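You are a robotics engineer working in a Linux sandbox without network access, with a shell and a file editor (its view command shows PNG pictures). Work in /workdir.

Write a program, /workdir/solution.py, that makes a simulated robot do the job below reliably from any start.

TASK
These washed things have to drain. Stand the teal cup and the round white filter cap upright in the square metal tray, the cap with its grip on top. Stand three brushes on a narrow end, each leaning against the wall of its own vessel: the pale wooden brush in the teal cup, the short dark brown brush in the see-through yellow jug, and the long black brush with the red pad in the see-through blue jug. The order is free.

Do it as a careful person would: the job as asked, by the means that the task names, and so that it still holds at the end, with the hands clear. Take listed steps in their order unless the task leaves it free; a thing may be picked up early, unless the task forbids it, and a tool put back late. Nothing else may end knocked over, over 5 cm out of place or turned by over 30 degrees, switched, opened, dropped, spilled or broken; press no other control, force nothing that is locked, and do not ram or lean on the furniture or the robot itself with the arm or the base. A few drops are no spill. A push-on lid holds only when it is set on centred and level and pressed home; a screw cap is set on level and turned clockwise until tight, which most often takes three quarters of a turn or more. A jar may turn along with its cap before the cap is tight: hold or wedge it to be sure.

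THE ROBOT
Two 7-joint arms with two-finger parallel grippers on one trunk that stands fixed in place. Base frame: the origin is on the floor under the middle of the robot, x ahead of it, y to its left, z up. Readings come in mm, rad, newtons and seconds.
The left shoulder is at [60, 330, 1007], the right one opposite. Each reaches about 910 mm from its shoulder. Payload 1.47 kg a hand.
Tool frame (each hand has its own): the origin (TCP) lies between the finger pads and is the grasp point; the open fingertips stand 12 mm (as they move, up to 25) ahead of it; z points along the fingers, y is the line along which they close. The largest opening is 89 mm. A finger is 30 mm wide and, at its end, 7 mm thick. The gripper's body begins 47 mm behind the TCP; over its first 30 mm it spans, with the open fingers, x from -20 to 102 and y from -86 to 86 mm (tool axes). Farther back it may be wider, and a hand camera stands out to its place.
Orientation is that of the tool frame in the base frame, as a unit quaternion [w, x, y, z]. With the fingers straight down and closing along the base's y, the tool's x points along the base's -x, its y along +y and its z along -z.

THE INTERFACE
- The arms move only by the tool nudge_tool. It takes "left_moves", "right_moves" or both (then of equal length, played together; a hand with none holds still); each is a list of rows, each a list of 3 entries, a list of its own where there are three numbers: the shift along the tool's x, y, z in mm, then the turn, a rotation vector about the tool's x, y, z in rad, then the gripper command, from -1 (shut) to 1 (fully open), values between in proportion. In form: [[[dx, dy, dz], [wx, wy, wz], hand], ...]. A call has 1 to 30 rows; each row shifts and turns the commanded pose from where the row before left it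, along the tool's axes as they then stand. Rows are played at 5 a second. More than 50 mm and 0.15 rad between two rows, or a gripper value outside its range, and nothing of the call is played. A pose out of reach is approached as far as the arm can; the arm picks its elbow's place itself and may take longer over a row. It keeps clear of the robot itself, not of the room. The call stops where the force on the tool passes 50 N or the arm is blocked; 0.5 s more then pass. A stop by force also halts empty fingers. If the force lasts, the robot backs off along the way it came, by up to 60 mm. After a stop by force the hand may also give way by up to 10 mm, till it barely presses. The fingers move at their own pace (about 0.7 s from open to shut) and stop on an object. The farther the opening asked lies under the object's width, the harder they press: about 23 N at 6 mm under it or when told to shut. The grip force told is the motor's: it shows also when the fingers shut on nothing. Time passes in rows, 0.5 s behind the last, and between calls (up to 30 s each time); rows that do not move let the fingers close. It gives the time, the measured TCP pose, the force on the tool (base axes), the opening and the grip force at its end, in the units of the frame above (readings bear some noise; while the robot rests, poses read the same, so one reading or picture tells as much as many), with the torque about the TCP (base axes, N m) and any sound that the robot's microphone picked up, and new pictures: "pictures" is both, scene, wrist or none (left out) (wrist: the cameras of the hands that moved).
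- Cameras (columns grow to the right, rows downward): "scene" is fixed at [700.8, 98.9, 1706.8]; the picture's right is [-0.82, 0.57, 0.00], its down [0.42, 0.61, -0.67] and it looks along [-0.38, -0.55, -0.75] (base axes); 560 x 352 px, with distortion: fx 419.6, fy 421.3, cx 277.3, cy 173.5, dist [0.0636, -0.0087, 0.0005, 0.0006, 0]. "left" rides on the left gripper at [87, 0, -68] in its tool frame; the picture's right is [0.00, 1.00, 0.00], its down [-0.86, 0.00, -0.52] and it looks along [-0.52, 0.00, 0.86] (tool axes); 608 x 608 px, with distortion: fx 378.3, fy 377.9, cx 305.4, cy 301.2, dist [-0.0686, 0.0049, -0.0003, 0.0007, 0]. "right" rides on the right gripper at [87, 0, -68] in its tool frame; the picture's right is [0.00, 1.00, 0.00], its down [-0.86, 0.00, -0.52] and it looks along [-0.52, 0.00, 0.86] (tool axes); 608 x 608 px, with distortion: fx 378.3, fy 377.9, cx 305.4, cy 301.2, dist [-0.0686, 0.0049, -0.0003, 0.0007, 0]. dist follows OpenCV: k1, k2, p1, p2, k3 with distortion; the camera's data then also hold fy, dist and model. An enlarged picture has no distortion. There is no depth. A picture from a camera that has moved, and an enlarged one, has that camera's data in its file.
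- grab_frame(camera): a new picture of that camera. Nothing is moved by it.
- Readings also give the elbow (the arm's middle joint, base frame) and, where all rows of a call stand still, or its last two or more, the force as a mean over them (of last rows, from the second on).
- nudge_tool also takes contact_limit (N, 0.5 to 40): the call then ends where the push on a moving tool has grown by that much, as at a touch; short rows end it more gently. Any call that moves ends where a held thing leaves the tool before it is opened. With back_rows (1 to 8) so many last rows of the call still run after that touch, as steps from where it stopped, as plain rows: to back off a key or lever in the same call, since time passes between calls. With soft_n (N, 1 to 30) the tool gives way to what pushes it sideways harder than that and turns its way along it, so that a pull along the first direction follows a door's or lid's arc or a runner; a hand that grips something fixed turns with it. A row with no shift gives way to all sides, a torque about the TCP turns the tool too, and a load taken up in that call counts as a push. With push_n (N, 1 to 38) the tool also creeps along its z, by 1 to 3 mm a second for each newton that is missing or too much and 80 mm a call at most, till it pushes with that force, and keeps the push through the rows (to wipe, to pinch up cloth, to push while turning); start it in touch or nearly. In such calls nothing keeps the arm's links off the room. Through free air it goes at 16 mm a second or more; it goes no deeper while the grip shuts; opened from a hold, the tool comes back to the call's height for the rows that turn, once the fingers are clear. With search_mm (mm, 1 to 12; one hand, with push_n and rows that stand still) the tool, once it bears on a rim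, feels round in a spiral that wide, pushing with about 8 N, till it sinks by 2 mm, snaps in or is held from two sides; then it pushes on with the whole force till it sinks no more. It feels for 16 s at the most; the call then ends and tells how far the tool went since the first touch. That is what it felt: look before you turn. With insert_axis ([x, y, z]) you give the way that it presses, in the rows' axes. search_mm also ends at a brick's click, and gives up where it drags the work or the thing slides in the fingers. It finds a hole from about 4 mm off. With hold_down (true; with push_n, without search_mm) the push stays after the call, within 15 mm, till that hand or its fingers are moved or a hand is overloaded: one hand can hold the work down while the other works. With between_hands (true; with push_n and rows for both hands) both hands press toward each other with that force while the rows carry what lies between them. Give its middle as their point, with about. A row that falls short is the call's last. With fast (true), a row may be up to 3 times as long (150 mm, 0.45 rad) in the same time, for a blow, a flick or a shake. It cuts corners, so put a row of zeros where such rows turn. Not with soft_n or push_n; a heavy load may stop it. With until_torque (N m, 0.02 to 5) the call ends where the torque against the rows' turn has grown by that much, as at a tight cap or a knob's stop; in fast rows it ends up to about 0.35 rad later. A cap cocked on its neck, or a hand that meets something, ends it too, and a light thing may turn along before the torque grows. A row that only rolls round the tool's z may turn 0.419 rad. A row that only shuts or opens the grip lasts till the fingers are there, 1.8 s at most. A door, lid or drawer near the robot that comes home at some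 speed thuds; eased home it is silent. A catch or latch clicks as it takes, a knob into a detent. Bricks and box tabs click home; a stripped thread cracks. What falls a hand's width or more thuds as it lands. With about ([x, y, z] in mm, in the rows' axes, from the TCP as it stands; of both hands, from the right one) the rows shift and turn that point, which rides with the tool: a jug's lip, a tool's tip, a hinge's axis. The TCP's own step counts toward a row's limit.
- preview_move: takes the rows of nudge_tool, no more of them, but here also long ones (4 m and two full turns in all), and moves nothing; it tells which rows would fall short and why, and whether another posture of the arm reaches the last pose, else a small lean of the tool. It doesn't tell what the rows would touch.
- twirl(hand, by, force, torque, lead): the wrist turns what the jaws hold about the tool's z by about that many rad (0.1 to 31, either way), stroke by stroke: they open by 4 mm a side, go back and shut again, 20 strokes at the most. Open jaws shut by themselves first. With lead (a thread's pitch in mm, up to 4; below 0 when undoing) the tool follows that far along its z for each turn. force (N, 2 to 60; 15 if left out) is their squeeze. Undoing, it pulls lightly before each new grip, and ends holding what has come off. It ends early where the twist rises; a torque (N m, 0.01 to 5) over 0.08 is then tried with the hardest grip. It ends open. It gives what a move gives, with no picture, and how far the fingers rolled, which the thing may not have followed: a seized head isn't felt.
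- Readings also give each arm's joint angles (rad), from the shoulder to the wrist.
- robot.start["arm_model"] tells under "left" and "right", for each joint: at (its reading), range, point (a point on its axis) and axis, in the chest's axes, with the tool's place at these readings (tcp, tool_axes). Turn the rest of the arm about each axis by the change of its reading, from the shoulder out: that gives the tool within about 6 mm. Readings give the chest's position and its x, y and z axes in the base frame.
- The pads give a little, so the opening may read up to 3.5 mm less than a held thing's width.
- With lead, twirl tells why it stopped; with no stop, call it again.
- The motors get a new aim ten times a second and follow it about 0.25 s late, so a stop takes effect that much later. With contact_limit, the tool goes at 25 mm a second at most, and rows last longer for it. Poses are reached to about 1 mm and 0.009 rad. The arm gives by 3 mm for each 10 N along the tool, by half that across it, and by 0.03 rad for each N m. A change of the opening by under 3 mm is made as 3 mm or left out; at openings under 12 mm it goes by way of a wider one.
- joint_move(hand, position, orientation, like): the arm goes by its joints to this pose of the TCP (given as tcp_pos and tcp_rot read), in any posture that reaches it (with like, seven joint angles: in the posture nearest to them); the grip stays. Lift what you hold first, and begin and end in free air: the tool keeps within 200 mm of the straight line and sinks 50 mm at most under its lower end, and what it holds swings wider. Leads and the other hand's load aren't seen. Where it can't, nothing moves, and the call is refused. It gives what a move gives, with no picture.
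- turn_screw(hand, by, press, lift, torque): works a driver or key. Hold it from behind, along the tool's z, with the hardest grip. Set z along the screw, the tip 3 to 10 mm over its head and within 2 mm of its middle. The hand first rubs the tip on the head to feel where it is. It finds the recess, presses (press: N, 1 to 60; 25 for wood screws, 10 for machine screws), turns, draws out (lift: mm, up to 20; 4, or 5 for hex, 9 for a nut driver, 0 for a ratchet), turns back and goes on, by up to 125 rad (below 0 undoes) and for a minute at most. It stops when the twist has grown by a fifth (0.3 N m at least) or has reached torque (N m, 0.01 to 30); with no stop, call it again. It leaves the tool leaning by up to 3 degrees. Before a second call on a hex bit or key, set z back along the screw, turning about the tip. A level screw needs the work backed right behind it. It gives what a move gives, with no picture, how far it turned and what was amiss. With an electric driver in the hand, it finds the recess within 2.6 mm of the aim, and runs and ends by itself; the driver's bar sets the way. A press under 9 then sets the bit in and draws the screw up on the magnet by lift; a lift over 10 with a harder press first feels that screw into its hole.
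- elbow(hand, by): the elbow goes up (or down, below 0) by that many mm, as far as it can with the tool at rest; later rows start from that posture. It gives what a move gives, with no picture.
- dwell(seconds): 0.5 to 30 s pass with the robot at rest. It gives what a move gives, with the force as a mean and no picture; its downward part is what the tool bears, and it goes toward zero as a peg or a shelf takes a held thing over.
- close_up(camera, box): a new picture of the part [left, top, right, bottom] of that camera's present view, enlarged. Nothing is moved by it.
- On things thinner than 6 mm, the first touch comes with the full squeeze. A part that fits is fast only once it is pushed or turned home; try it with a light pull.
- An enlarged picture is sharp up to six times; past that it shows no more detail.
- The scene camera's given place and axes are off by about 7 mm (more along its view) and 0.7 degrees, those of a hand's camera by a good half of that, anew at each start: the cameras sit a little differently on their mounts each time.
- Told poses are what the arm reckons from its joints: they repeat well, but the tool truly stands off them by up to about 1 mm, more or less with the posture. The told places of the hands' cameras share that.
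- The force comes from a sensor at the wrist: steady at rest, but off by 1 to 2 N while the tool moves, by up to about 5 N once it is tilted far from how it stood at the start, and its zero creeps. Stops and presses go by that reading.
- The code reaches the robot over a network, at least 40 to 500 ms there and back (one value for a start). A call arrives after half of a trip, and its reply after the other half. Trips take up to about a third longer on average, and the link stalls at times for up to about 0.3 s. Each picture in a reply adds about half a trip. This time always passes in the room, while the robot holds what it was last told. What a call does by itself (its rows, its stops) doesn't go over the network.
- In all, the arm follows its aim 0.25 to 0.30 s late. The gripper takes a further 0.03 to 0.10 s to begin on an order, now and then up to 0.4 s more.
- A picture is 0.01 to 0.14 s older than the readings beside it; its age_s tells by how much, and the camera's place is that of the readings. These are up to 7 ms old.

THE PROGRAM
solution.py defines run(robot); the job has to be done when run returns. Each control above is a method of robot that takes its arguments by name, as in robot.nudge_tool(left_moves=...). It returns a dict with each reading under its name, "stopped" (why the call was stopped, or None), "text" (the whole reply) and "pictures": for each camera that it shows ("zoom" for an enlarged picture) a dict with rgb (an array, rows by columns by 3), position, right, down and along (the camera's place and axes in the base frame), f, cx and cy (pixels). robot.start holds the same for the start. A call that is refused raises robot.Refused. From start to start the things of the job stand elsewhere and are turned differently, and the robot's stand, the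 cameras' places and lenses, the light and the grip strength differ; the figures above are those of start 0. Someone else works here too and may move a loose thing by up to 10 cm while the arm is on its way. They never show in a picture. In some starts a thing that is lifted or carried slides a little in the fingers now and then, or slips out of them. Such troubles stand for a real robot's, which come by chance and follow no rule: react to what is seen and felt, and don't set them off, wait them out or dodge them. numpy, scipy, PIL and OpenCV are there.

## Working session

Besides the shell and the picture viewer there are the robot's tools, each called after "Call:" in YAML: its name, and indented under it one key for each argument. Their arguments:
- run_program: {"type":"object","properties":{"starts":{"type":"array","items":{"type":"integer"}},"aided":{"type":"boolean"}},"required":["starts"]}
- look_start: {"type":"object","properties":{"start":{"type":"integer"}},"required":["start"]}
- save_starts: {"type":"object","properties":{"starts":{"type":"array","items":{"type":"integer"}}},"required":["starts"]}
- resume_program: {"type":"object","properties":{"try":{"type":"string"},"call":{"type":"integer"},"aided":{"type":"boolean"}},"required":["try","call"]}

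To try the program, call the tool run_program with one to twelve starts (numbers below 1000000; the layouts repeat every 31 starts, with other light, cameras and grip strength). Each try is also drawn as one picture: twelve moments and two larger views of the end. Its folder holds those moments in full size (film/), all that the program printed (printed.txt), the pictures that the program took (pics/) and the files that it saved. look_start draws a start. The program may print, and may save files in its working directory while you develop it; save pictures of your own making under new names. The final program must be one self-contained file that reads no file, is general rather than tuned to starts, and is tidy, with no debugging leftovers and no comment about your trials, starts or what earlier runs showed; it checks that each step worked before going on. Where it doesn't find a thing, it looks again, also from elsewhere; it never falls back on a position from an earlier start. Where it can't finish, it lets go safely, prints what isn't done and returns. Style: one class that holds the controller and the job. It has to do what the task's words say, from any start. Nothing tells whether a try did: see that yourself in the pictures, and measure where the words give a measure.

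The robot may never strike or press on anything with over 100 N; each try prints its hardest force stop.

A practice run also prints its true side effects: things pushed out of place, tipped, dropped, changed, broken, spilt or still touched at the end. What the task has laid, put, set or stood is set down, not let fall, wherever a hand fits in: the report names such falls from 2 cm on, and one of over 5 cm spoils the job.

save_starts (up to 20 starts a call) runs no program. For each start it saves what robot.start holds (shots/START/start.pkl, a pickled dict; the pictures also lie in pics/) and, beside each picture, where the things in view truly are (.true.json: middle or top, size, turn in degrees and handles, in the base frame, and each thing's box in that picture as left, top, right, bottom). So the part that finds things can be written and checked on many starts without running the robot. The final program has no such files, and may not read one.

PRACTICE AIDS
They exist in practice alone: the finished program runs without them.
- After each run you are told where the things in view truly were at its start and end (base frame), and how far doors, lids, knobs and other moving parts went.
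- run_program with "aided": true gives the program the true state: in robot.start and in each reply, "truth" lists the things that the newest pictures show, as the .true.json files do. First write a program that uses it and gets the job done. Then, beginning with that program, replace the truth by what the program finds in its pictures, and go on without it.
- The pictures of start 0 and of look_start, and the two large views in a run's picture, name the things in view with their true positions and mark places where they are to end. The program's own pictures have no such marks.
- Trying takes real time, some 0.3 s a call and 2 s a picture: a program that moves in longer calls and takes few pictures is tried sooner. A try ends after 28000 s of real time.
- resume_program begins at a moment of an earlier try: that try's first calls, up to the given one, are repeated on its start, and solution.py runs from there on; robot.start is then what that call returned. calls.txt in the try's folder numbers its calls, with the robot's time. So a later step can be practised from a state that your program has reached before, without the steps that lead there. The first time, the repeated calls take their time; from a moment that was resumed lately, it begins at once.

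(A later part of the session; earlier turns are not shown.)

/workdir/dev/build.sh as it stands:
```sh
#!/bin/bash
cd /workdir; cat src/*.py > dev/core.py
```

```bash
cd /workdir; ls; ls runs | tail -15; grep -v "   see\|inspect\|seat shift" runs/042_start*/log.txt | cut -c1-220 | head -120
```

```text
dev
pics
runs
shots
solution.py
src
src_v1
src_v2
start0
viz
038_start1441
039_start1442
039_start1443
039_start1444
039_start1445
039_start1446
039_start1447
039_start1448
039_start1449
040_start1448
041_start1436
042_start22
042_start23
042_start8
042_start9
runs/042_start22/log.txt:#6 counter found
runs/042_start22/log.txt:#35 survey table 902.8 room moved 6 0.01 room cupe(1,-1,1) traye(1,-2,-0) palee(-1,-1,1) browne(-1,-1,1) longe(-0,-2,-0) yele(0,-2,1) bluee(-1,-1,0) cape(-0,-1,1)
runs/042_start22/log.txt:#35 UPSET brown left ->None cost 0.8 tilt 59
runs/042_start22/log.txt:#43    grip 0 -> 36.4 27.9N
runs/042_start22/log.txt:#44   take True
runs/042_start22/log.txt:#48    grip 45 -> 45.2 0.1N touch=False dz-38.4
runs/042_start22/log.txt:#50    grip 89 -> 88.8 0.0N
runs/042_start22/log.txt:#51  RECOVER brown
runs/042_start22/log.txt:#59    fallen brown 0.43 e(-0,-3,1) tilt 90/90
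runs/042_start22/log.txt:#59 FORCE brown 12 left ->None cost 4.6 tilt 12 up [-0.  1.  0.] (array([-22. ,  19.5,  15.6]), array([-0. , -1. ,  0.2]), 42)
runs/042_start22/log.txt:#67    grip 0 -> 45.2 27.6N
runs/042_start22/log.txt:#68   take True
runs/042_start22/log.txt:#71    load brown prior m0.38 e(0,1,1) tilt 90/89 
runs/042_start22/log.txt:#75    load brown prior m0.36 e(1,1,0) tilt 90/89 
runs/042_start22/log.txt:#78    grip 67 -> 67.2 0.1N touch=True dz1.3
runs/042_start22/log.txt:#86  RECOVER brown
runs/042_start22/log.txt:#94    fallen brown 0.45 e(-0,-2,1) tilt 90/90
runs/042_start22/log.txt:#94   put brown NOT DONE
runs/042_start22/log.txt:#94 FORCE brown 20 right ->None cost 5.4 tilt 20 up [0. 1. 0.] (array([22. , 21.4, 11.6]), array([ 0. , -0.9,  0.3]), 42)
runs/042_start22/log.txt:#102    grip 0 -> 47.2 27.7N
runs/042_start22/log.txt:#103   take True
runs/042_start22/log.txt:#106    load brown prior m0.39 e(-0,2,1) tilt 90/89 
runs/042_start22/log.txt:#110    load brown prior m0.37 e(0,3,1) tilt 90/89 
runs/042_start22/log.txt:#113    grip 69 -> 68.8 0.0N touch=True dz0.7
runs/042_start22/log.txt:#121  RECOVER brown
runs/042_start22/log.txt:#129    fallen brown 0.41 e(0,-2,1) tilt 90/90
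runs/042_start22/log.txt:#129   put brown NOT DONE
runs/042_start22/log.txt:#129 FORCE brown 28 left ->None cost 6.3 tilt 28 up [-0. -1.  0.] (array([  0. , -22.8,   7.4]), array([0. , 0.9, 0.5]), 42)
runs/042_start22/log.txt:#137    grip 0 -> 32.0 23.5N
runs/042_start22/log.txt:#138    STOP left stopped in row 3 (left hand): the held thing left the tool; the commanded pose is now the measured one [0.8, -0.2, -0.6]
runs/042_start22/log.txt:#140  RECOVER brown
runs/042_start22/log.txt:#149    fallen brown 0.45 e(0,-2,1) tilt 90/90
runs/042_start22/log.txt:#149   DROPPED at call 138 [545.7 187.5  33.8]
runs/042_start22/log.txt:#149   take False
runs/042_start22/log.txt:#149 FORCE brown 28 right ->None cost 6.6 tilt 28 up [-0.  1.  0.] (array([22. , 22.8,  7.4]), array([ 0. , -0.9,  0.5]), 42)
runs/042_start22/log.txt:#157    grip 0 -> 0.0 21.1N
runs/042_start22/log.txt:#158    grip 68 -> 68.0 0.0N
runs/042_start22/log.txt:#166  RECOVER brown
runs/042_start22/log.txt:#174    fallen brown 0.47 e(0,-2,1) tilt 90/90
runs/042_start22/log.txt:#174   take False
runs/042_start22/log.txt:#174 FORCE long head NONE up [-0. -0.  1.] None
runs/042_start22/log.txt:#174 SCRAMBLED
runs/042_start22/log.txt:Traceback (most recent call last):
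runs/042_start22/log.txt:  File "/workdir/dev/logged.py", line 114, in run
runs/042_start22/log.txt:    try: d.work(); d.finish()
runs/042_start22/log.txt:         ~~~~~~^^
runs/042_start22/log.txt:  File "/workdir/dev/core.py", line 1621, in work
runs/042_start22/log.txt:    self.survey()
runs/042_start22/log.txt:    ~~~~~~~~~~~^^
runs/042_start22/log.txt:  File "solution.py", line 21, in survey
runs/042_start22/log.txt:    s.log('SCRAMBLED'); raise SystemError
runs/042_start22/log.txt:                        ^^^^^^^^^^^^^^^^^
runs/042_start22/log.txt:SystemError
runs/042_start22/log.txt:end clock 392.3 cpu 98
runs/042_start23/log.txt:#6 counter found
runs/042_start23/log.txt:#38 survey table 904.0 room moved 13 0.01 room cupe(-1,1,1) traye(1,-1,0) palee(-1,0,1) browne(-1,-0,1) longe(-1,1,0) yele(-1,2,1) bluee(-0,1,1) cape(-1,-0,1)
runs/042_start23/log.txt:#38 UPSET brown left ->None cost 1.8 tilt 62
runs/042_start23/log.txt:#46    grip 0 -> 36.0 28.0N
runs/042_start23/log.txt:#47   take True
runs/042_start23/log.txt:#51    grip 41 -> 41.1 0.2N touch=False dz-38.2
runs/042_start23/log.txt:#53    grip 89 -> 88.8 0.0N
runs/042_start23/log.txt:#54  RECOVER brown
runs/042_start23/log.txt:#62    fallen brown 0.63 e(-1,0,1) tilt 90/90
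runs/042_start23/log.txt:#62 FORCE brown 12 left ->None cost 5.3 tilt 12 up [ 0. -1.  0.] (array([  0. , -19.5,  26.4]), array([ 0. ,  1. , -0.2]), 42)
runs/042_start23/log.txt:#71    grip 0 -> 44.7 27.7N
runs/042_start23/log.txt:#72   take True
runs/042_start23/log.txt:#75    load brown prior m0.25 e(1,-3,0) tilt 90/90 
runs/042_start23/log.txt:#79    load brown prior m0.24 e(1,-2,1) tilt 90/90 
runs/042_start23/log.txt:#82    grip 67 -> 66.3 0.1N touch=True dz1.0
runs/042_start23/log.txt:#90  RECOVER brown
runs/042_start23/log.txt:#98    fallen brown 0.55 e(0,-0,1) tilt 90/90
runs/042_start23/log.txt:#98   put brown NOT DONE
runs/042_start23/log.txt:#98 FORCE brown 20 left ->None cost 6.0 tilt 20 up [-0.  1.  0.] (array([ 0. , 21.4, 30.4]), array([ 0. , -0.9, -0.3]), 42)
runs/042_start23/log.txt:#106    grip 0 -> 46.5 27.8N
runs/042_start23/log.txt:#107   take True
runs/042_start23/log.txt:#110    load brown prior m0.24 e(-2,-2,1) tilt 90/89 
runs/042_start23/log.txt:#114    load brown prior m0.24 e(-2,-3,1) tilt 90/89 
runs/042_start23/log.txt:#117    grip 68 -> 68.1 0.1N touch=True dz1.2
runs/042_start23/log.txt:#125  RECOVER brown
runs/042_start23/log.txt:#133    fallen brown 0.54 e(1,-1,1) tilt 90/90
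runs/042_start23/log.txt:#133   put brown NOT DONE
runs/042_start23/log.txt:#133 FORCE brown 28 right ->None cost 6.7 tilt 28 up [ 0. -1. -0.] (array([  0. , -22.8,   7.4]), array([0. , 0.9, 0.5]), 42)
runs/042_start23/log.txt:#141    grip 0 -> 47.7 28.0N
runs/042_start23/log.txt:#142   take True
runs/042_start23/log.txt:#145    load brown prior m0.27 e(1,1,1) tilt 90/90 
runs/042_start23/log.txt:#149    load brown prior m0.22 e(1,2,1) tilt 90/90 
runs/042_start23/log.txt:#152    grip 70 -> 69.3 0.0N touch=True dz0.9
runs/042_start23/log.txt:#160  RECOVER brown
runs/042_start23/log.txt:#168    fallen brown 0.56 e(1,-1,1) tilt 90/90
runs/042_start23/log.txt:#168   put brown NOT DONE
runs/042_start23/log.txt:#168 FORCE brown 28 right ->None cost 6.9 tilt 28 up [-0.  1.  0.] (array([-22. ,  22.8,   7.4]), array([-0. , -0.9,  0.5]), 42)
runs/042_start23/log.txt:#176    STOP right stopped in row 2 (right hand): the held thing left the tool; the commanded pose is now the measured one [0.6, -0.1, -0.7]
runs/042_start23/log.txt:#176    grip 0 -> 0.0 22.7N
runs/042_start23/log.txt:#177    grip 68 -> 68.1 0.0N
runs/042_start23/log.txt:#185  RECOVER brown
runs/042_start23/log.txt:#193    fallen brown 0.56 e(0,-0,1) tilt 90/90
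runs/042_start23/log.txt:#193   take False
runs/042_start23/log.txt:#193 FORCE long head NONE up [-0.  0.  1.] None
runs/042_start23/log.txt:#193 SCRAMBLED
runs/042_start23/log.txt:Traceback (most recent call last):
runs/042_start23/log.txt:  File "/workdir/dev/logged.py", line 114, in run
runs/042_start23/log.txt:    try: d.work(); d.finish()
runs/042_start23/log.txt:         ~~~~~~^^
runs/042_start23/log.txt:  File "/workdir/dev/core.py", line 1621, in work
runs/042_start23/log.txt:    self.survey()
runs/042_start23/log.txt:    ~~~~~~~~~~~^^
runs/042_start23/log.txt:  File "solution.py", line 21, in survey
runs/042_start23/log.txt:    s.log('SCRAMBLED'); raise SystemError
runs/042_start23/log.txt:                        ^^^^^^^^^^^^^^^^^
runs/042_start23/log.txt:SystemError
runs/042_start23/log.txt:end clock 434.8 cpu 107
runs/042_start8/log.txt:#5 counter found
runs/042_start8/log.txt:#35 survey table 893.4 room moved 10 0.00 room cupe(0,1,2) traye(1,1,1) palee(-1,0,2) browne(-0,-0,2) longe(-1,1,1) yele(1,2,2) bluee(1,0,2) cape(-0,-0,2)
runs/042_start8/log.txt:#35 FORCE brown 12 left ->None cost 3.6 tilt 28 up [-0.  0.  1.] (array([-34.1,   5.4,  44.1]), array([ 0.4, -0.2, -0.9]), 36)
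runs/042_start8/log.txt:#40    STOP left stopped in row 7 (left hand): the force on the tool changed by as much as was asked; the commanded pose now lies on the row's line, as far along as the tool got [0.5, -0.6, 0.7]
runs/042_start8/log.txt:#51   take False
runs/042_start8/log.txt:#51 FORCE brown 20 left ->None cost 4.0 tilt 32 up [-0. -0.  1.] (array([-41.7,  -9.4,  45.5]), array([ 0.4,  0.3, -0.9]), 36)
runs/042_start8/log.txt:#59    grip 0 -> 40.0 21.9N
runs/042_start8/log.txt:#60   take True
runs/042_start8/log.txt:#61    STOP left stopped in row 12 (left hand): the held thing left the tool; the commanded pose is now the measured one [-0.2, 0.1, -0.1]
```

```bash
cd /workdir; bash dev/build.sh; wc dev/core.py; diff dev/final_v6.py dev/core.py
```

```text
 1654 11143 88558 dev/core.py
235,236c235,236
< FACES = {CUP: (86 * X, 180 * X), CAP: (134 * X, 95 * Y), LONG: (180 * X, 90 * X, -90 * X),
<          PALE: (90 * X, 180 * X), BROWN: (90 * X, 180 * X)}
---
> FACES = {CUP: (86 * X, 180 * X), CAP: (134 * X, 95 * Y), LONG: (180 * X, 90 * X, -90 * X, -90 * Y),
>          PALE: (90 * X, 180 * X, 90 * Y), BROWN: (90 * X, 180 * X, 90 * Y)}
956c956
<         """Ways to hold a thing: the tool's pose in the thing's frame, the width held, and a cost."""
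---
>         """Ways to hold a thing: the tool's pose in the thing's frame, the width held and its slack, and a cost."""
965c965,966
<                 found.append(Record(tool=turn(Z, k * np.pi) @ tool, width=width, cost=cost + abs(tilt) / 200))
---
>                 found.append(Record(tool=turn(Z, k * np.pi) @ tool, width=width, slack=min(0.65 * width, 7),
>                                     cost=cost + abs(tilt) / 200))
978,979c979,980
<             for (x, cost), down in product(((55, 0), (80, 0.3), (105, 1)), (-Z, Z)):
<                 add(np.array([x, 0, 8.5]) - 5 * down, Y, down, range(-45, 46, 15), 61.5 - 0.3 * x,
---
>             for (x, cost), down in product(((55, 0), (80, 0.3), (105, 1), (-40, 3), (-90, 3)), (-Z, Z)):
>                 add(np.array([x, 0, 8.5]) - 5 * down, Y, down, range(-45, 46, 15), min(61.5 - 0.3 * x, 59),
981c982
<             for (x, cost), down in product(((55, 1), (80, 1.3), (105, 2)), (-Y, Y)):  # for a brush on its edge
---
>             for (x, cost), down in product(((55, 1), (80, 1.3), (105, 2), (-70, 4)), (-Y, Y)):  # a brush on its edge
993a995,1004
>     def skewed_grasps(self, name):
>         """Grasps that lean sideways over one fingertip. They get a thing out of a tight spot, but it may roll."""
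>         found = []
>         for grasp, side, lean in product(self.grasps(name), (1, -1), (12, 20, 28)):
>             if grasp.width * np.sin(lean * DEG) < (21 if name in (PALE, BROWN) else 8):  # the other tip still bears
>                 tip = shift([0, side * grasp.width / 2, fingertip(grasp.width)])
>                 found.append(Record(tool=grasp.tool @ tip @ turn(X, side * lean * DEG) @ inverse(tip),
>                                     width=grasp.width, slack=0.5 * grasp.width, cost=grasp.cost + 4 + lean / 6))
>         return found
> 
1103,1104c1114,1115
<     def takings(self, name, hand):
<         """The grasps by which a hand can take a thing as it lies, each with its way in and up."""
---
>     def takings(self, name, hand, grasps):
>         """Those grasps by which a hand can take a thing as it lies, each with its way in and up."""
1106c1117
<         for grasp in self.grasps(name):
---
>         for grasp in grasps:
1183,1184c1194,1195
<         seats = self.seats(name)
<         return self.cheapest(self.placing(name, self.takings(name, hand), seats, VESSEL[name]) for hand in HANDS)
---
>         seats, takings = self.seats(name), [self.takings(name, hand, self.grasps(name)) for hand in HANDS]
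>         return self.cheapest(self.placing(name, holds, seats, VESSEL[name]) for holds in takings)
1207c1218,1219
<         takings, seats, here = [self.takings(name, hand) for hand in HANDS], self.counter_seats(name), self.at[name]
---
>         takings = [self.takings(name, hand, self.grasps(name) + self.skewed_grasps(name)) for hand in HANDS]
>         seats, here = self.counter_seats(name), self.at[name]
1473c1485
<             if abs(self.width(hand) - taking.width) < min(0.65 * taking.width, 7):
---
>             if abs(self.width(hand) - taking.width) < taking.slack:
```

```bash
cd /workdir; grep -hv "   see\|inspect\|seat shift" runs/042_start8/log.txt runs/042_start9/log.txt | grep -v "^ \|Traceback\|SystemError" | cut -c1-220; cat runs/042_start*/printed.txt | tail
```

```text
#5 counter found
#35 survey table 893.4 room moved 10 0.00 room cupe(0,1,2) traye(1,1,1) palee(-1,0,2) browne(-0,-0,2) longe(-1,1,1) yele(1,2,2) bluee(1,0,2) cape(-0,-0,2)
#35 FORCE brown 12 left ->None cost 3.6 tilt 28 up [-0.  0.  1.] (array([-34.1,   5.4,  44.1]), array([ 0.4, -0.2, -0.9]), 36)
#40    STOP left stopped in row 7 (left hand): the force on the tool changed by as much as was asked; the commanded pose now lies on the row's line, as far along as the tool got [0.5, -0.6, 0.7]
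#51   take False
#51 FORCE brown 20 left ->None cost 4.0 tilt 32 up [-0. -0.  1.] (array([-41.7,  -9.4,  45.5]), array([ 0.4,  0.3, -0.9]), 36)
#59    grip 0 -> 40.0 21.9N
#60   take True
#61    STOP left stopped in row 12 (left hand): the held thing left the tool; the commanded pose is now the measured one [-0.2, 0.1, -0.1]
#61    TRAVEL left stopped in row 12 (left hand): the held thing left the tool; the commanded pose is now the measured one
#63  RECOVER brown
#73    fallen brown 0.53 e(0,0,2) tilt 90/90
#73   DROPPED at call 61 [582.4 185.5  70.9]
#73   put brown NOT DONE
#73 FORCE brown 28 left ->None cost 6.4 tilt 28 up [0. 1. 0.] (array([ 0. , 22.8, 34.6]), array([-0. , -0.9, -0.5]), 42)
#81    grip 0 -> 27.3 21.8N
#82   take True
#85    load brown prior m0.15 e(0,6,2) tilt 90/94 
#89    load brown prior m0.16 e(0,6,2) tilt 90/95 
#92    grip 49 -> 48.9 0.0N touch=True dz2.6
#100  RECOVER brown
#108    fallen brown 0.50 e(1,0,2) tilt 90/90
#108   put brown NOT DONE
#108 FORCE brown 28 left ->None cost 5.9 tilt 28 up [0. 1. 0.] (array([22. , 22.8,  7.4]), array([ 0. , -0.9,  0.5]), 42)
#116    STOP left stopped in row 2 (left hand): the held thing left the tool; the commanded pose is now the measured one [-0.2, 0.2, -0.7]
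#116    grip 0 -> 0.0 17.4N
#117    grip 68 -> 68.1 0.0N
#125  RECOVER brown
#133    fallen brown 0.59 e(-1,-1,2) tilt 90/90
#133   take False
#133 FORCE long head NONE up [-0.  0.  1.] None
#133 SCRAMBLED
end clock 309.9 cpu 81
#6 counter found
#39 survey table 904.8 room moved 9 0.00 room cupe(-0,-1,-0) traye(0,2,-0) palee(-1,-1,-0) browne(-1,-0,-0) longe(-0,-1,-0) yele(1,-2,-0) bluee(-1,1,0) cape(-1,-1,-0)
#39 UPSET brown left ->None cost 1.4 tilt 85
#55   take False
#55 UPSET brown left ->None cost 1.5 tilt 85
#63    grip 0 -> 36.4 28.4N
#64   take True
#69    grip 58 -> 58.0 0.0N touch=True dz-33.0
#71    grip 89 -> 88.9 0.1N
#73  RECOVER brown
#81    fallen brown 0.45 e(-1,1,-0) tilt 180/180
#81 FORCE brown 12 left ->None cost 4.9 tilt 12 up [-0. -0. -1.] (array([0. , 5.4, 4.5]), array([ 0. , -0.2,  1. ]), 36)
#89    grip 0 -> 37.2 27.3N
#90   take True
#93    load brown prior m0.49 e(1,-1,0) tilt 180/180 
#97    load brown prior m0.47 e(1,-1,-0) tilt 180/180 
#100    grip 59 -> 59.3 0.1N touch=True dz1.2
#109  RECOVER brown
#117    fallen brown 0.48 e(1,-2,-0) tilt 180/180
#117   put brown NOT DONE
#117 FORCE brown 20 left ->None cost 5.4 tilt 20 up [-0. -0. -1.] (array([22. ,  9.4,  3. ]), array([ 0. , -0.3,  0.9]), 36)
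#125    grip 0 -> 35.9 27.5N
#126   take True
#129    load brown prior m0.46 e(1,2,-1) tilt 180/172 
#133    load brown prior m0.37 e(1,3,-1) tilt 180/172 APPLIED e(1,2,1) tilt 180/172
#136    grip 58 -> 58.5 0.0N touch=True dz4.6
#144  RECOVER brown
#152    fallen brown 0.51 e(0,-2,-0) tilt 180/180
#152   put brown NOT DONE
#152 FORCE brown 28 right ->None cost 6.7 tilt 28 up [-0. -0. -1.] (array([22. , 13.5,  2.1]), array([ 0. , -0.5,  0.9]), 36)
#160    grip 0 -> 35.1 27.1N
#161   take True
#164    load brown prior m0.42 e(1,-0,-2) tilt 179/152 
#164   replan right ->None cost 1.8 tilt 28
#167    load brown prior m0.40 e(1,-0,-2) tilt 180/153 
#171    load brown prior m0.36 e(0,-0,-2) tilt 180/152 
#174    grip 57 -> 57.2 0.0N touch=True dz4.5
#182  RECOVER brown
#190    fallen brown 0.46 e(0,-2,-0) tilt 180/180
#190   put brown NOT DONE
#190 FORCE brown 28 left ->None cost 6.8 tilt 28 up [ 0. -0. -1.] (array([-22. ,  13.5,   2.1]), array([-0. , -0.5,  0.9]), 36)
#198    grip 0 -> 38.0 28.8N
#199   take True
#202    load brown prior m0.43 e(-1,1,-0) tilt 180/152 
#206    load brown prior m0.40 e(-1,1,0) tilt 180/152 
#209    grip 60 -> 60.1 0.2N touch=True dz7.1
#217  RECOVER brown
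#225    fallen brown 0.46 e(0,-2,-0) tilt 180/180
#225   put brown NOT DONE
#225 FORCE long head NONE up [-0.  0.  1.] None
#225 SCRAMBLED
end clock 519.7 cpu 108
```

```bash
cd /workdir; sed -n 1,420p dev/core.py
```

```text
"""Stand the washed things up to drain.

Each thing has a small 3D model. The models are matched to the outlines in the
cameras' pictures, which gives the things' poses, the counter's height and the
cameras' mounting errors. Grasps and placings are then chosen among many
candidates by reach and clearance, and every step is checked by sight and touch.

Units are mm and rad. A pose is a 4x4 matrix. A thing's own frame has its origin
in the middle of its foot, x along its length (or toward its handle) and z up.
"""
from collections import Counter
from contextlib import suppress
from itertools import product
from operator import itemgetter
from types import SimpleNamespace as Record

import cv2
import numpy as np
from scipy.spatial import ConvexHull, cKDTree
from scipy.spatial.transform import Rotation

X, Y, Z = np.eye(3)
DEG = np.pi / 180
LEVEL = np.cos(6 * DEG)


# ---------------------------------------------------------------- geometry

def unit(v):
    return v / np.linalg.norm(v, axis=-1, keepdims=True)


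def pose(rotation, place):
    T = np.eye(4)
    T[:3, :3], T[:3, 3] = rotation, place
    return T


def shift(v):
    return pose(np.eye(3), v)


def turn(axis, angle):
    return pose(Rotation.from_rotvec(axis * angle).as_matrix(), 0)


def twist(step):
    """The pose for a shift step[:3] and a rotation vector step[3:]."""
    return pose(Rotation.from_rotvec(step[3:]).as_matrix(), step[:3])


def frame(y, z, place):
    return pose(np.stack([np.cross(y, z), y, z], axis=1), place)


def inverse(T):
    return np.linalg.inv(T)


def carry(T, points):
    """Points moved by a pose, or by each of a stack of poses."""
    moved = points @ np.swapaxes(T[..., :3, :3], -1, -2)
    return moved + (T[:3, 3] if T.ndim == 2 else T[..., None, :3, 3])


def apart(A, B):
    """Distance and angle between two poses."""
    cosine = (np.trace(A[:3, :3].T @ B[:3, :3]) - 1) / 2
    return np.linalg.norm(A[:3, 3] - B[:3, 3]), np.arccos(np.clip(cosine, -1, 1))


def between(A, B, step, angle):
    """Poses on the straight way from A to B, with B but without A."""
    spin = Rotation.from_matrix(A[:3, :3].T @ B[:3, :3]).as_rotvec()
    way = B[:3, 3] - A[:3, 3]
    n = int(np.ceil(max(np.linalg.norm(way) / step, np.linalg.norm(spin) / angle, 1)))
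    return [shift(way * k / n) @ A @ turn(spin, k / n) for k in range(1, n + 1)]


# ------------------------------------------------------------------ shapes

def ring(half_x, half_y, corner, z, at=(0, 0), n=5):
    """Corners of a level rectangle with rounded corners."""
    a = np.linspace(0, np.pi / 2, n)
    quarter = np.c_[half_x - corner * (1 - np.cos(a)), half_y - corner * (1 - np.sin(a))]
    xy = np.vstack([quarter, quarter[::-1] * [-1, 1], -quarter, quarter[::-1] * [1, -1]])
    return np.c_[xy + at, np.full(len(xy), z)]


def disc(radius, z, at=(0, 0)):
    return ring(radius, radius, radius, z, at, n=9)


def block(half_x, half_y, corner, low, high, edge, at=(0, 0)):
    """Corners of a block with rounded upright corners and rounded edges."""
    return np.vstack([ring(half_x - a * edge, half_y - a * edge, max(corner - a * edge, 0.1),
                           z + sign * b * edge, at)
                      for z, sign in ((low, 1), (high, -1)) for a, b in ((0, 1), (0.29, 0.29), (1, 0))])


def box(low, high):
    return np.array(list(product(*zip(low, high))), float)


def rod(a, b, radius):
    """Corners of a round bar that lies in the x-z plane."""
    t = np.linspace(0, 2 * np.pi, 12, endpoint=False)[:, None]
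    circle = radius * (np.cos(t) * unit(np.cross(np.subtract(b, a), Y)) + np.sin(t) * Y)
    return np.vstack([a + circle, b + circle])


def planes(corners):
    return np.unique(ConvexHull(corners).equations.round(3), axis=0)


def beyond(faces, points):
    """How far each point lies outside each of the planes."""
    return points @ faces[:, :3].T + faces[:, 3]


def part(corners, colour=None, kind="solid"):
    """A convex part: 'solid', 'open' at the top, 'clear' and open, or a mere 'line'.

    Its outline is looked for in the pictures unless colour is None.
    """
    corners = np.vstack(corners)
    return Record(corners=corners, colour=colour, kind=kind,
                  planes=planes(corners) if kind in ("solid", "open") else None)


def skin(corners, step, lid=True):
    """Points spread over the surface of a convex body."""
    hull, points = ConvexHull(corners), []
    for triangle, plane in zip(corners[hull.simplices], hull.equations):
        if lid or plane[2] < 0.99:
            n = int(np.linalg.norm(triangle - np.roll(triangle, 1, 0), axis=1).max() / step * 1.5) + 1
            a, b = np.triu_indices(n + 1)
            points.append(np.c_[a, b - a, n - b] @ triangle / n)
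    return thin(np.vstack(points), step)


def thin(points, step):
    cells = np.floor(points / step).astype(np.int64) @ [1 << 40, 1 << 20, 1]
    return points[np.unique(cells, return_index=True)[1]]


def model(parts, inside=None, symmetry=1, step=2.5, wrapped=False):
    """A thing: its parts, its hollow, and points for clearance checks on it or on its convex hull."""
    thing = Record(parts=parts, symmetry=symmetry, corners=np.vstack([p.corners for p in parts]))
    points = [skin(p.corners, step, p.kind == "solid") for p in parts if p.kind != "line"]
    if wrapped:
        points = [skin(thing.corners, step), thing.corners]
    if inside is not None:
        inside = np.vstack(inside)
        points.append(skin(inside, step, lid=False))
        thing.walls = planes(inside)[abs(planes(inside)[:, 2]) < 0.9]
        thing.floor, thing.rim = inside[:, 2].min(), inside[:, 2].max()
    thing.points = np.vstack(points)
    thing.coarse = thin(thing.points, 7)
    low, high = thing.points.min(0), thing.points.max(0)
    thing.middle, thing.radius = (low + high) / 2, np.linalg.norm(high - low) / 2
    return thing


def short_brush(half, colour):
    return model([part(block(half, 18, 11, 18, 42, 5), colour),
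                  part(box([8 - half, -11.5, 0], [half - 8, 11.5, 19]))], symmetry=2, wrapped=True)


def jug(foot, top, height, reach, low, high, colour):
    return model([part([disc(foot, 0), disc(top, height)], "clear " + colour, "clear"),
                  part(disc(top, height), "any", "line"),
                  part(rod([reach - 2, 0, low + 5], [reach, 0, high - 5], 5.3), colour),
                  part(rod([top - 1, 0, high], [reach - 5, 0, high], 5.3), colour),
                  part(rod([foot + 2, 0, low], [reach - 7, 0, low], 5.3), colour)],
                 inside=[disc(foot - 2, 4), disc(top - 2, height)])


def pump_bottle(y, colour):
    return [part([ring(45, 57, 36, 0, (0, y)), ring(48, 60, 39, 8, (0, y)), ring(48, 60, 39, 146, (0, y)),
                  ring(43, 54, 36, 158, (0, y)), disc(14, 176, (0, y))], colour),
            part(box([-18, y - 18, 176], [18, y + 18, 234])),
            part(box([-124, y - 7, 203], [0, y + 7, 230]))]


def column(x, y, radius, height):
    return part([disc(radius, 0, (x, y)), disc(radius, height, (x, y))])


CUP, CAP, TRAY = "teal cup", "filter cap", "metal tray"
PALE, BROWN, LONG = "pale wooden brush", "dark brown brush", "long black brush"
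YELLOW, BLUE, ROOM = "yellow jug", "blue jug", "row of pump bottles"

MODELS = {
    CUP: model([part([ring(61, 37.5, 17, 0, n=3), ring(66.5, 42, 20, 66, n=3)], "teal", "open"),
                part(ring(63, 38.5, 17, 66, n=3), "any", "line")],
               inside=[ring(57.5, 34, 14, 4, n=3), ring(63, 38.5, 17, 66, n=3)], symmetry=2),
    CAP: model([part([disc(29, 0), disc(29, 13)], "white"),
                part(block(26, 5, 2, 12, 37.5, 1.2), "white")], symmetry=2),
    TRAY: model([part([ring(98, 98, 15, 0), ring(99, 99, 18.5, 44)], "any", "open"),
                 part(ring(98, 98, 17.5, 44), "any", "line")],
                inside=[ring(95, 95, 14, 4), ring(97, 97, 17, 44)], symmetry=4, step=3.5),
    PALE: short_brush(60, "tan"),
    BROWN: short_brush(50, "brown"),
    LONG: model([part([block(63.5, 29.5, 14, 0, 17.5, 3, (-59, 0)), block(3, 11, 3, 0, 17.5, 2, (15, 0))], "black"),
                 part(block(56, 11, 7, 0, 17, 2.6, (66, 0)), "black"),
                 part(box([-114, -24.5, 17], [-12, 24.5, 20]), "red")], wrapped=True),
    YELLOW: jug(38.5, 44, 100, 77, 25, 87, "yellow"),
    BLUE: jug(43.5, 49.5, 115, 84, 28, 100, "blue"),
}

# What else stands on the counter, seen from the middle pump bottle; x points to the wall.
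MODELS[ROOM] = model(
    pump_bottle(180, "blue") + pump_bottle(0, "pink") + pump_bottle(-180, "any")
    + [column(-261, -351, 36, 55), column(19, -381, 46, 215), column(-102, -441, 46, 215),
       column(-221, -522, 46, 215), column(-391, -564, 46, 215), column(-165, 547, 56, 120),
       part(box([-250, 535, 0], [-200, 570, 115])), part(box([-175, 535, 150], [-145, 620, 270])),
       part(box([-310, 610, 0], [-20, 850, 310]))], step=7)
COUNTER_EDGE, BACK_WALL = -477, 115
CUPBOARD_FRONT, CUPBOARD_BOTTOM = -245, 590

WORK_MIDDLE, WORK_HALF = np.array([-270, 100, 0]), (230, 460)  # the free part of the counter

VESSEL = {CUP: TRAY, CAP: TRAY, PALE: CUP, BROWN: YELLOW, LONG: BLUE}

# Ways to lean a brush: toward which wall of its vessel, with which side, by how many degrees, and a cost.
LEANS = {PALE: ((Y, -Z, 14, 0), (Y, Z, 22, 2), (Y, Y, 20, 3), (Y, -Y, 20, 3), (X, -Z, 14, 2)),
         BROWN: ((X, -Z, 15, 0), (X, Z, 22, 2), (X, Y, 20, 3), (X, -Y, 20, 3), (X, Y, 16, 6), (X, -Y, 16, 6)),
         LONG: ((X, -Z, 13, 0), (X, Z, 13, 0.2))}

# The room over the blue jug that the long brush may take up, however it settles.
SWAY = skin(np.vstack([disc(52, 115), disc(95, 215), disc(85, 240), disc(60, 250)]), 7)

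# The other faces that a fallen thing may lie on, as turns in degrees.
FACES = {CUP: (86 * X, 180 * X), CAP: (134 * X, 95 * Y), LONG: (180 * X, 90 * X, -90 * X, -90 * Y),
         PALE: (90 * X, 180 * X, 90 * Y), BROWN: (90 * X, 180 * X, 90 * Y)}

# Ways to lay a thing down: its roll at rest, and its tilt from that when it is let go.
LAYINGS = {CUP: [(0, tilt * X) for tilt in (0, 30, -30)],
           CAP: [(0, 40 * axis) for axis in (0 * X, X, -X, Y, -Y)],
           PALE: [(roll, 0 * X) for roll in (0, 90, -90, 180)],
           BROWN: [(roll, 0 * X) for roll in (0, 90, -90, 180)],
           LONG: [(roll, 0 * X) for roll in (0, 180)]}

TRUST = 0.05  # the weight of one outline point; their errors are far from independent
PLAIN = 0.5  # a match that leaves no doubt
SEEN = 0.3  # the least match at which a thing counts as seen
GLIMPSED = 0.15  # the least match that confirms a thing where it is expected


# -------------------------------------------------------------------- hand

HANDS = ("left", "right")
OPEN = 89.0
HOVER = 14  # from this height over its seat, a thing is lowered by feel

# How far a camera's told place (mm) and axes (rad) may be off.
MOUNT_ERROR = {"scene": np.array([7, 7, 12, 0.012, 0.012, 0.012]),
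               **{hand: np.array([4, 4, 6, 0.007, 0.007, 0.007]) for hand in HANDS}}


def fingertip(opening):
    """How far the fingertips stand ahead of the TCP."""
    return np.sqrt(55 ** 2 - max(opening / 2 - 9, 0) ** 2) - 30


def hand_balls(opening):
    """Balls (x, y, z, radius, wanted clearance) that fill the gripper, in the tool frame."""
    tip, y = fingertip(opening), opening / 2
    hinge = np.array([0, y + 10, tip - 46])
    knuckle = np.array([0, np.interp(opening, [0, 49, 89], [47, 66, 79]),
                        np.interp(opening, [0, 49, 89], [-46, -54, -67])])
    side = [(x, y + 3.5, tip - z, 3.5, 3) for x in np.linspace(-13, 13, 5) for z in np.linspace(3, 37, 6)]
    side += [(x, y + 6.5, tip - z, 6, 3) for x in (-3.5, 3.5) for z in (14, 22, 30, 38)]
    side += [(*(hinge + [x, 0, 0]), 7, 4) for x in (-8, 0, 8)]
    side += [(*(hinge + (knuckle - hinge) * k), 9, 6) for k in (0.3, 0.55, 0.8, 1)]
    side += [(0, knuckle[1] - 14, knuckle[2] - 12, 9, 6), (-8, y, tip - 58, 8, 5), (8, y, tip - 58, 8, 5)]
    side += [(x, y, -59, 13, 7) for x in (-9, 9) for y in (9, 24, 39)]
    side += [(0, 12, -78, 26, 9), (0, 30, -78, 26, 9), (0, 25, -103, 31, 10), (0, 19, -128, 37, 10)]
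    side = np.array(side)
    middle = [(0, 0, z, 43, 12) for z in (-160, -190, -220, -255)]
    middle += [(91, 0, -80, 20, 10), (72, 0, -100, 9, 8), (55, 0, -112, 9, 8),
               (-45, 0, -100, 23, 8), (0, -45, -165, 14, 10)]
    return np.vstack([side, side * [1, -1, 1, 1, 1], middle])


# ---------------------------------------------------------------- pictures

# Hue and its spread in degrees, then the ranges of saturation and of lightness against the counter's.
COLOURS = {
    "teal": (176, 18, 0.3, 9, -9, 9), "red": (5, 24, 0.6, 9, -9, 9), "pink": (15, 30, 0.14, 0.6, -0.5, 9),
    "tan": (-63, 18, 0.2, 0.8, -1.6, 9), "brown": (-35, 18, 0.25, 0.75, -9, 0),
    "yellow": (-80, 12, 0.5, 9, -9, 9), "clear yellow": (-69, 18, 0.09, 0.5, -9, 0.3),
    "blue": (132, 18, 0.45, 9, -9, 9), "clear blue": (120, 30, 0.07, 0.5, -9, 0.1),
    "white": (0, 360, -1, 0.12, -0.6, 9), "black": (0, 360, -1, 0.25, -9, -0.75),
}


def camera_pose(picture):
    axes = np.stack([picture["right"], picture["down"], picture["along"]], axis=1)
    return pose(Rotation.from_matrix(axes).as_matrix(), picture["position"])


def chroma(rgb):
    """Red and blue against green, and lightness, all as logarithms."""
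    light = np.log(cv2.GaussianBlur(rgb.astype("f4"), (0, 0), 1) + 12)
    return light[..., ::2] - light[..., 1:2], light.mean(2)


def colour_cast(picture):
    tint, light = chroma(picture["rgb"])
    return np.median(tint[(light > np.median(light) - 0.2) & (picture["rgb"].max(2) < 250)], axis=0)


def make_view(picture, camera, cast):
    """A picture without distortion and colour cast, with its edges."""
    rgb, f, centre = picture["rgb"], picture["f"], np.array([picture["cx"], picture["cy"]])
    free = np.ones(rgb.shape[:2], "u1")
    if "dist" in picture:
        lens, ideal = (np.array([[f, 0, centre[0]], [0, fy, centre[1]], [0, 0, 1]]) for fy in (picture["fy"], f))
        rgb, free = (cv2.undistort(image, lens, np.array(picture["dist"]), None, ideal) for image in (rgb, free))
    free = cv2.erode(free, np.ones((11, 11)), borderValue=0)
    smooth = np.log(cv2.GaussianBlur(rgb.astype("f4"), (0, 0), 0.8) + 20)
    dx, dy = (cv2.Scharr(smooth, -1, *order, scale=1 / 16) for order in ((1, 0), (0, 1)))
    tint, light = chroma(rgb)
    tint -= cast
    return Record(camera=camera, told=camera_pose(picture), f=f, centre=centre, free=free, colours={},
                  edges=np.dstack([(dx * dx).sum(2), (dx * dy).sum(2), (dy * dy).sum(2)]),
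                  hue=np.arctan2(tint[..., 1], tint[..., 0]) / DEG, saturation=np.linalg.norm(tint, axis=2),
                  light=light - np.percentile(light, 60))


def colour_map(view, colour):
    """How well each pixel fits a colour, from 0 to 255."""
    if colour not in view.colours:
        hue, spread, dull, vivid, dark, bright = COLOURS[colour]
        margins = ((spread - abs((view.hue - hue + 180) % 360 - 180)) / 12,
                   (view.saturation - dull) / (0.5 * abs(dull)), (vivid - view.saturation) / (0.5 * vivid),
                   (view.light - dark) / 0.4, (bright - view.light) / 0.4)
        view.colours[colour] = (255 * np.clip(0.7 + np.minimum.reduce(margins), 0, 1)).astype("u1")
    return view.colours[colour]


def project(view, points):
    """Pixels of points that are given in the camera's frame."""
    return view.f * points[..., :2] / np.maximum(points[..., 2:], 1) + view.centre


def sample(image, pixels):
    return cv2.remap(image, np.asarray(pixels, "f4"), None, cv2.INTER_LINEAR)


def evidence(view, colour, pixels, normals, scale):
    """How much the pixels look like the edge of a thing of that colour, and the edge's strength."""
    xx, xy, yy = np.moveaxis(sample(view.edges, pixels), -1, 0)
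    nx, ny = np.moveaxis(normals.astype("f4"), -1, 0)
    across = np.maximum(xx * nx * nx + 2 * xy * nx * ny + yy * ny * ny, 0)
    likeness = across ** 2 / (xx + yy + 0.06 ** 2) / (xx + yy + 1e-9)
    if colour in COLOURS:
        aside = ((2 + scale) * normals).astype("f4")
        inner, outer = (sample(colour_map(view, colour), pixels + side * aside) / np.float32(255) for side in (-1, 1))
        if colour == "white":  # in the shade it is grey, but still lighter than what lies round it
            lighter = sample(view.light, pixels - aside) - sample(view.light, pixels + aside)
            outer = 1.5 * np.clip(1 - lighter / 0.2, 0, 1)
        likeness *= (0.1 + 0.9 * inner) * (1 - 0.6 * outer)
    return likeness, np.sqrt(across)


def outline(thing, T, step):
    """Points along the outlines of a thing that T poses in a camera's frame, their normals and parts."""
    found = [(np.zeros((0, 3)), np.zeros((0, 2)), np.zeros(0, int))]
    for index, piece in enumerate(thing.parts):
        corners = carry(T, piece.corners)
        if piece.colour is None or corners[:, 2].min() < 15:
            continue
        flat = corners[:, :2] / corners[:, 2:] * corners[:, 2].mean()
        start = cv2.convexHull(flat.astype("f4"), returnPoints=False)[:, 0]
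        end = np.roll(start, -1)
        sides = flat[end] - flat[start]
        lengths = np.linalg.norm(sides, axis=1) + 1e-9
        ends = np.cumsum(lengths)
        along = np.arange(step / 2, ends[-1], step)
        k = np.searchsorted(ends, along)
        share = ((ends[k] - along) / lengths[k])[:, None]
        found.append((corners[start[k]] * share + corners[end[k]] * (1 - share),
                      sides[k, ::-1] * [1, -1] / lengths[k, None], np.full(len(k), index)))
    return [np.concatenate(column) for column in zip(*found)]


def hidden(thing, T, points):
    """Which of the points in a camera's frame lie behind a thing that T poses in it."""
    middle, rays = carry(T, thing.middle), unit(points)
    near = np.flatnonzero(np.linalg.norm(np.cross(rays, middle), axis=1) < thing.radius)
    behind, back = np.zeros(len(points), bool), inverse(T)
    points = carry(back, points[near])
    for piece in thing.parts:
        if piece.planes is None or not len(near):
            continue
        height = beyond(piece.planes, points) + 0.7
        rate = (back[:3, 3] - points) @ piece.planes[:, :3].T
        crossing = -height / np.where(abs(rate) < 1e-9, 1e-9, rate)
        enter, exits = np.where(rate < 0, crossing, -9).max(1), np.where(rate >= 0, crossing, 9)
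        through = (enter < exits.min(1)) & (exits.min(1) > 0) & (enter < 1)
        if piece.kind == "open":
            through &= (enter > 0) | (piece.planes[exits.argmin(1), 2] < 0.99)
        behind[near] |= through
    return behind


def in_sight(view, back, points, poses):
    """Which points in a camera's frame show in its view; back takes the things' poses to that frame."""
    keep = sample(view.free, project(view, points)[None])[0] > 0 if len(points) else np.zeros(0, bool)
    for name, T in poses.items():
        if keep.any():
            keep[keep] = ~hidden(MODELS[name], back @ T, points[keep])
    return keep


def edge_offsets(view, thing, points, normals, parts, reach):
    """For outline points, the offset in pixels to the likeliest edge within reach mm, and its likeness."""
```

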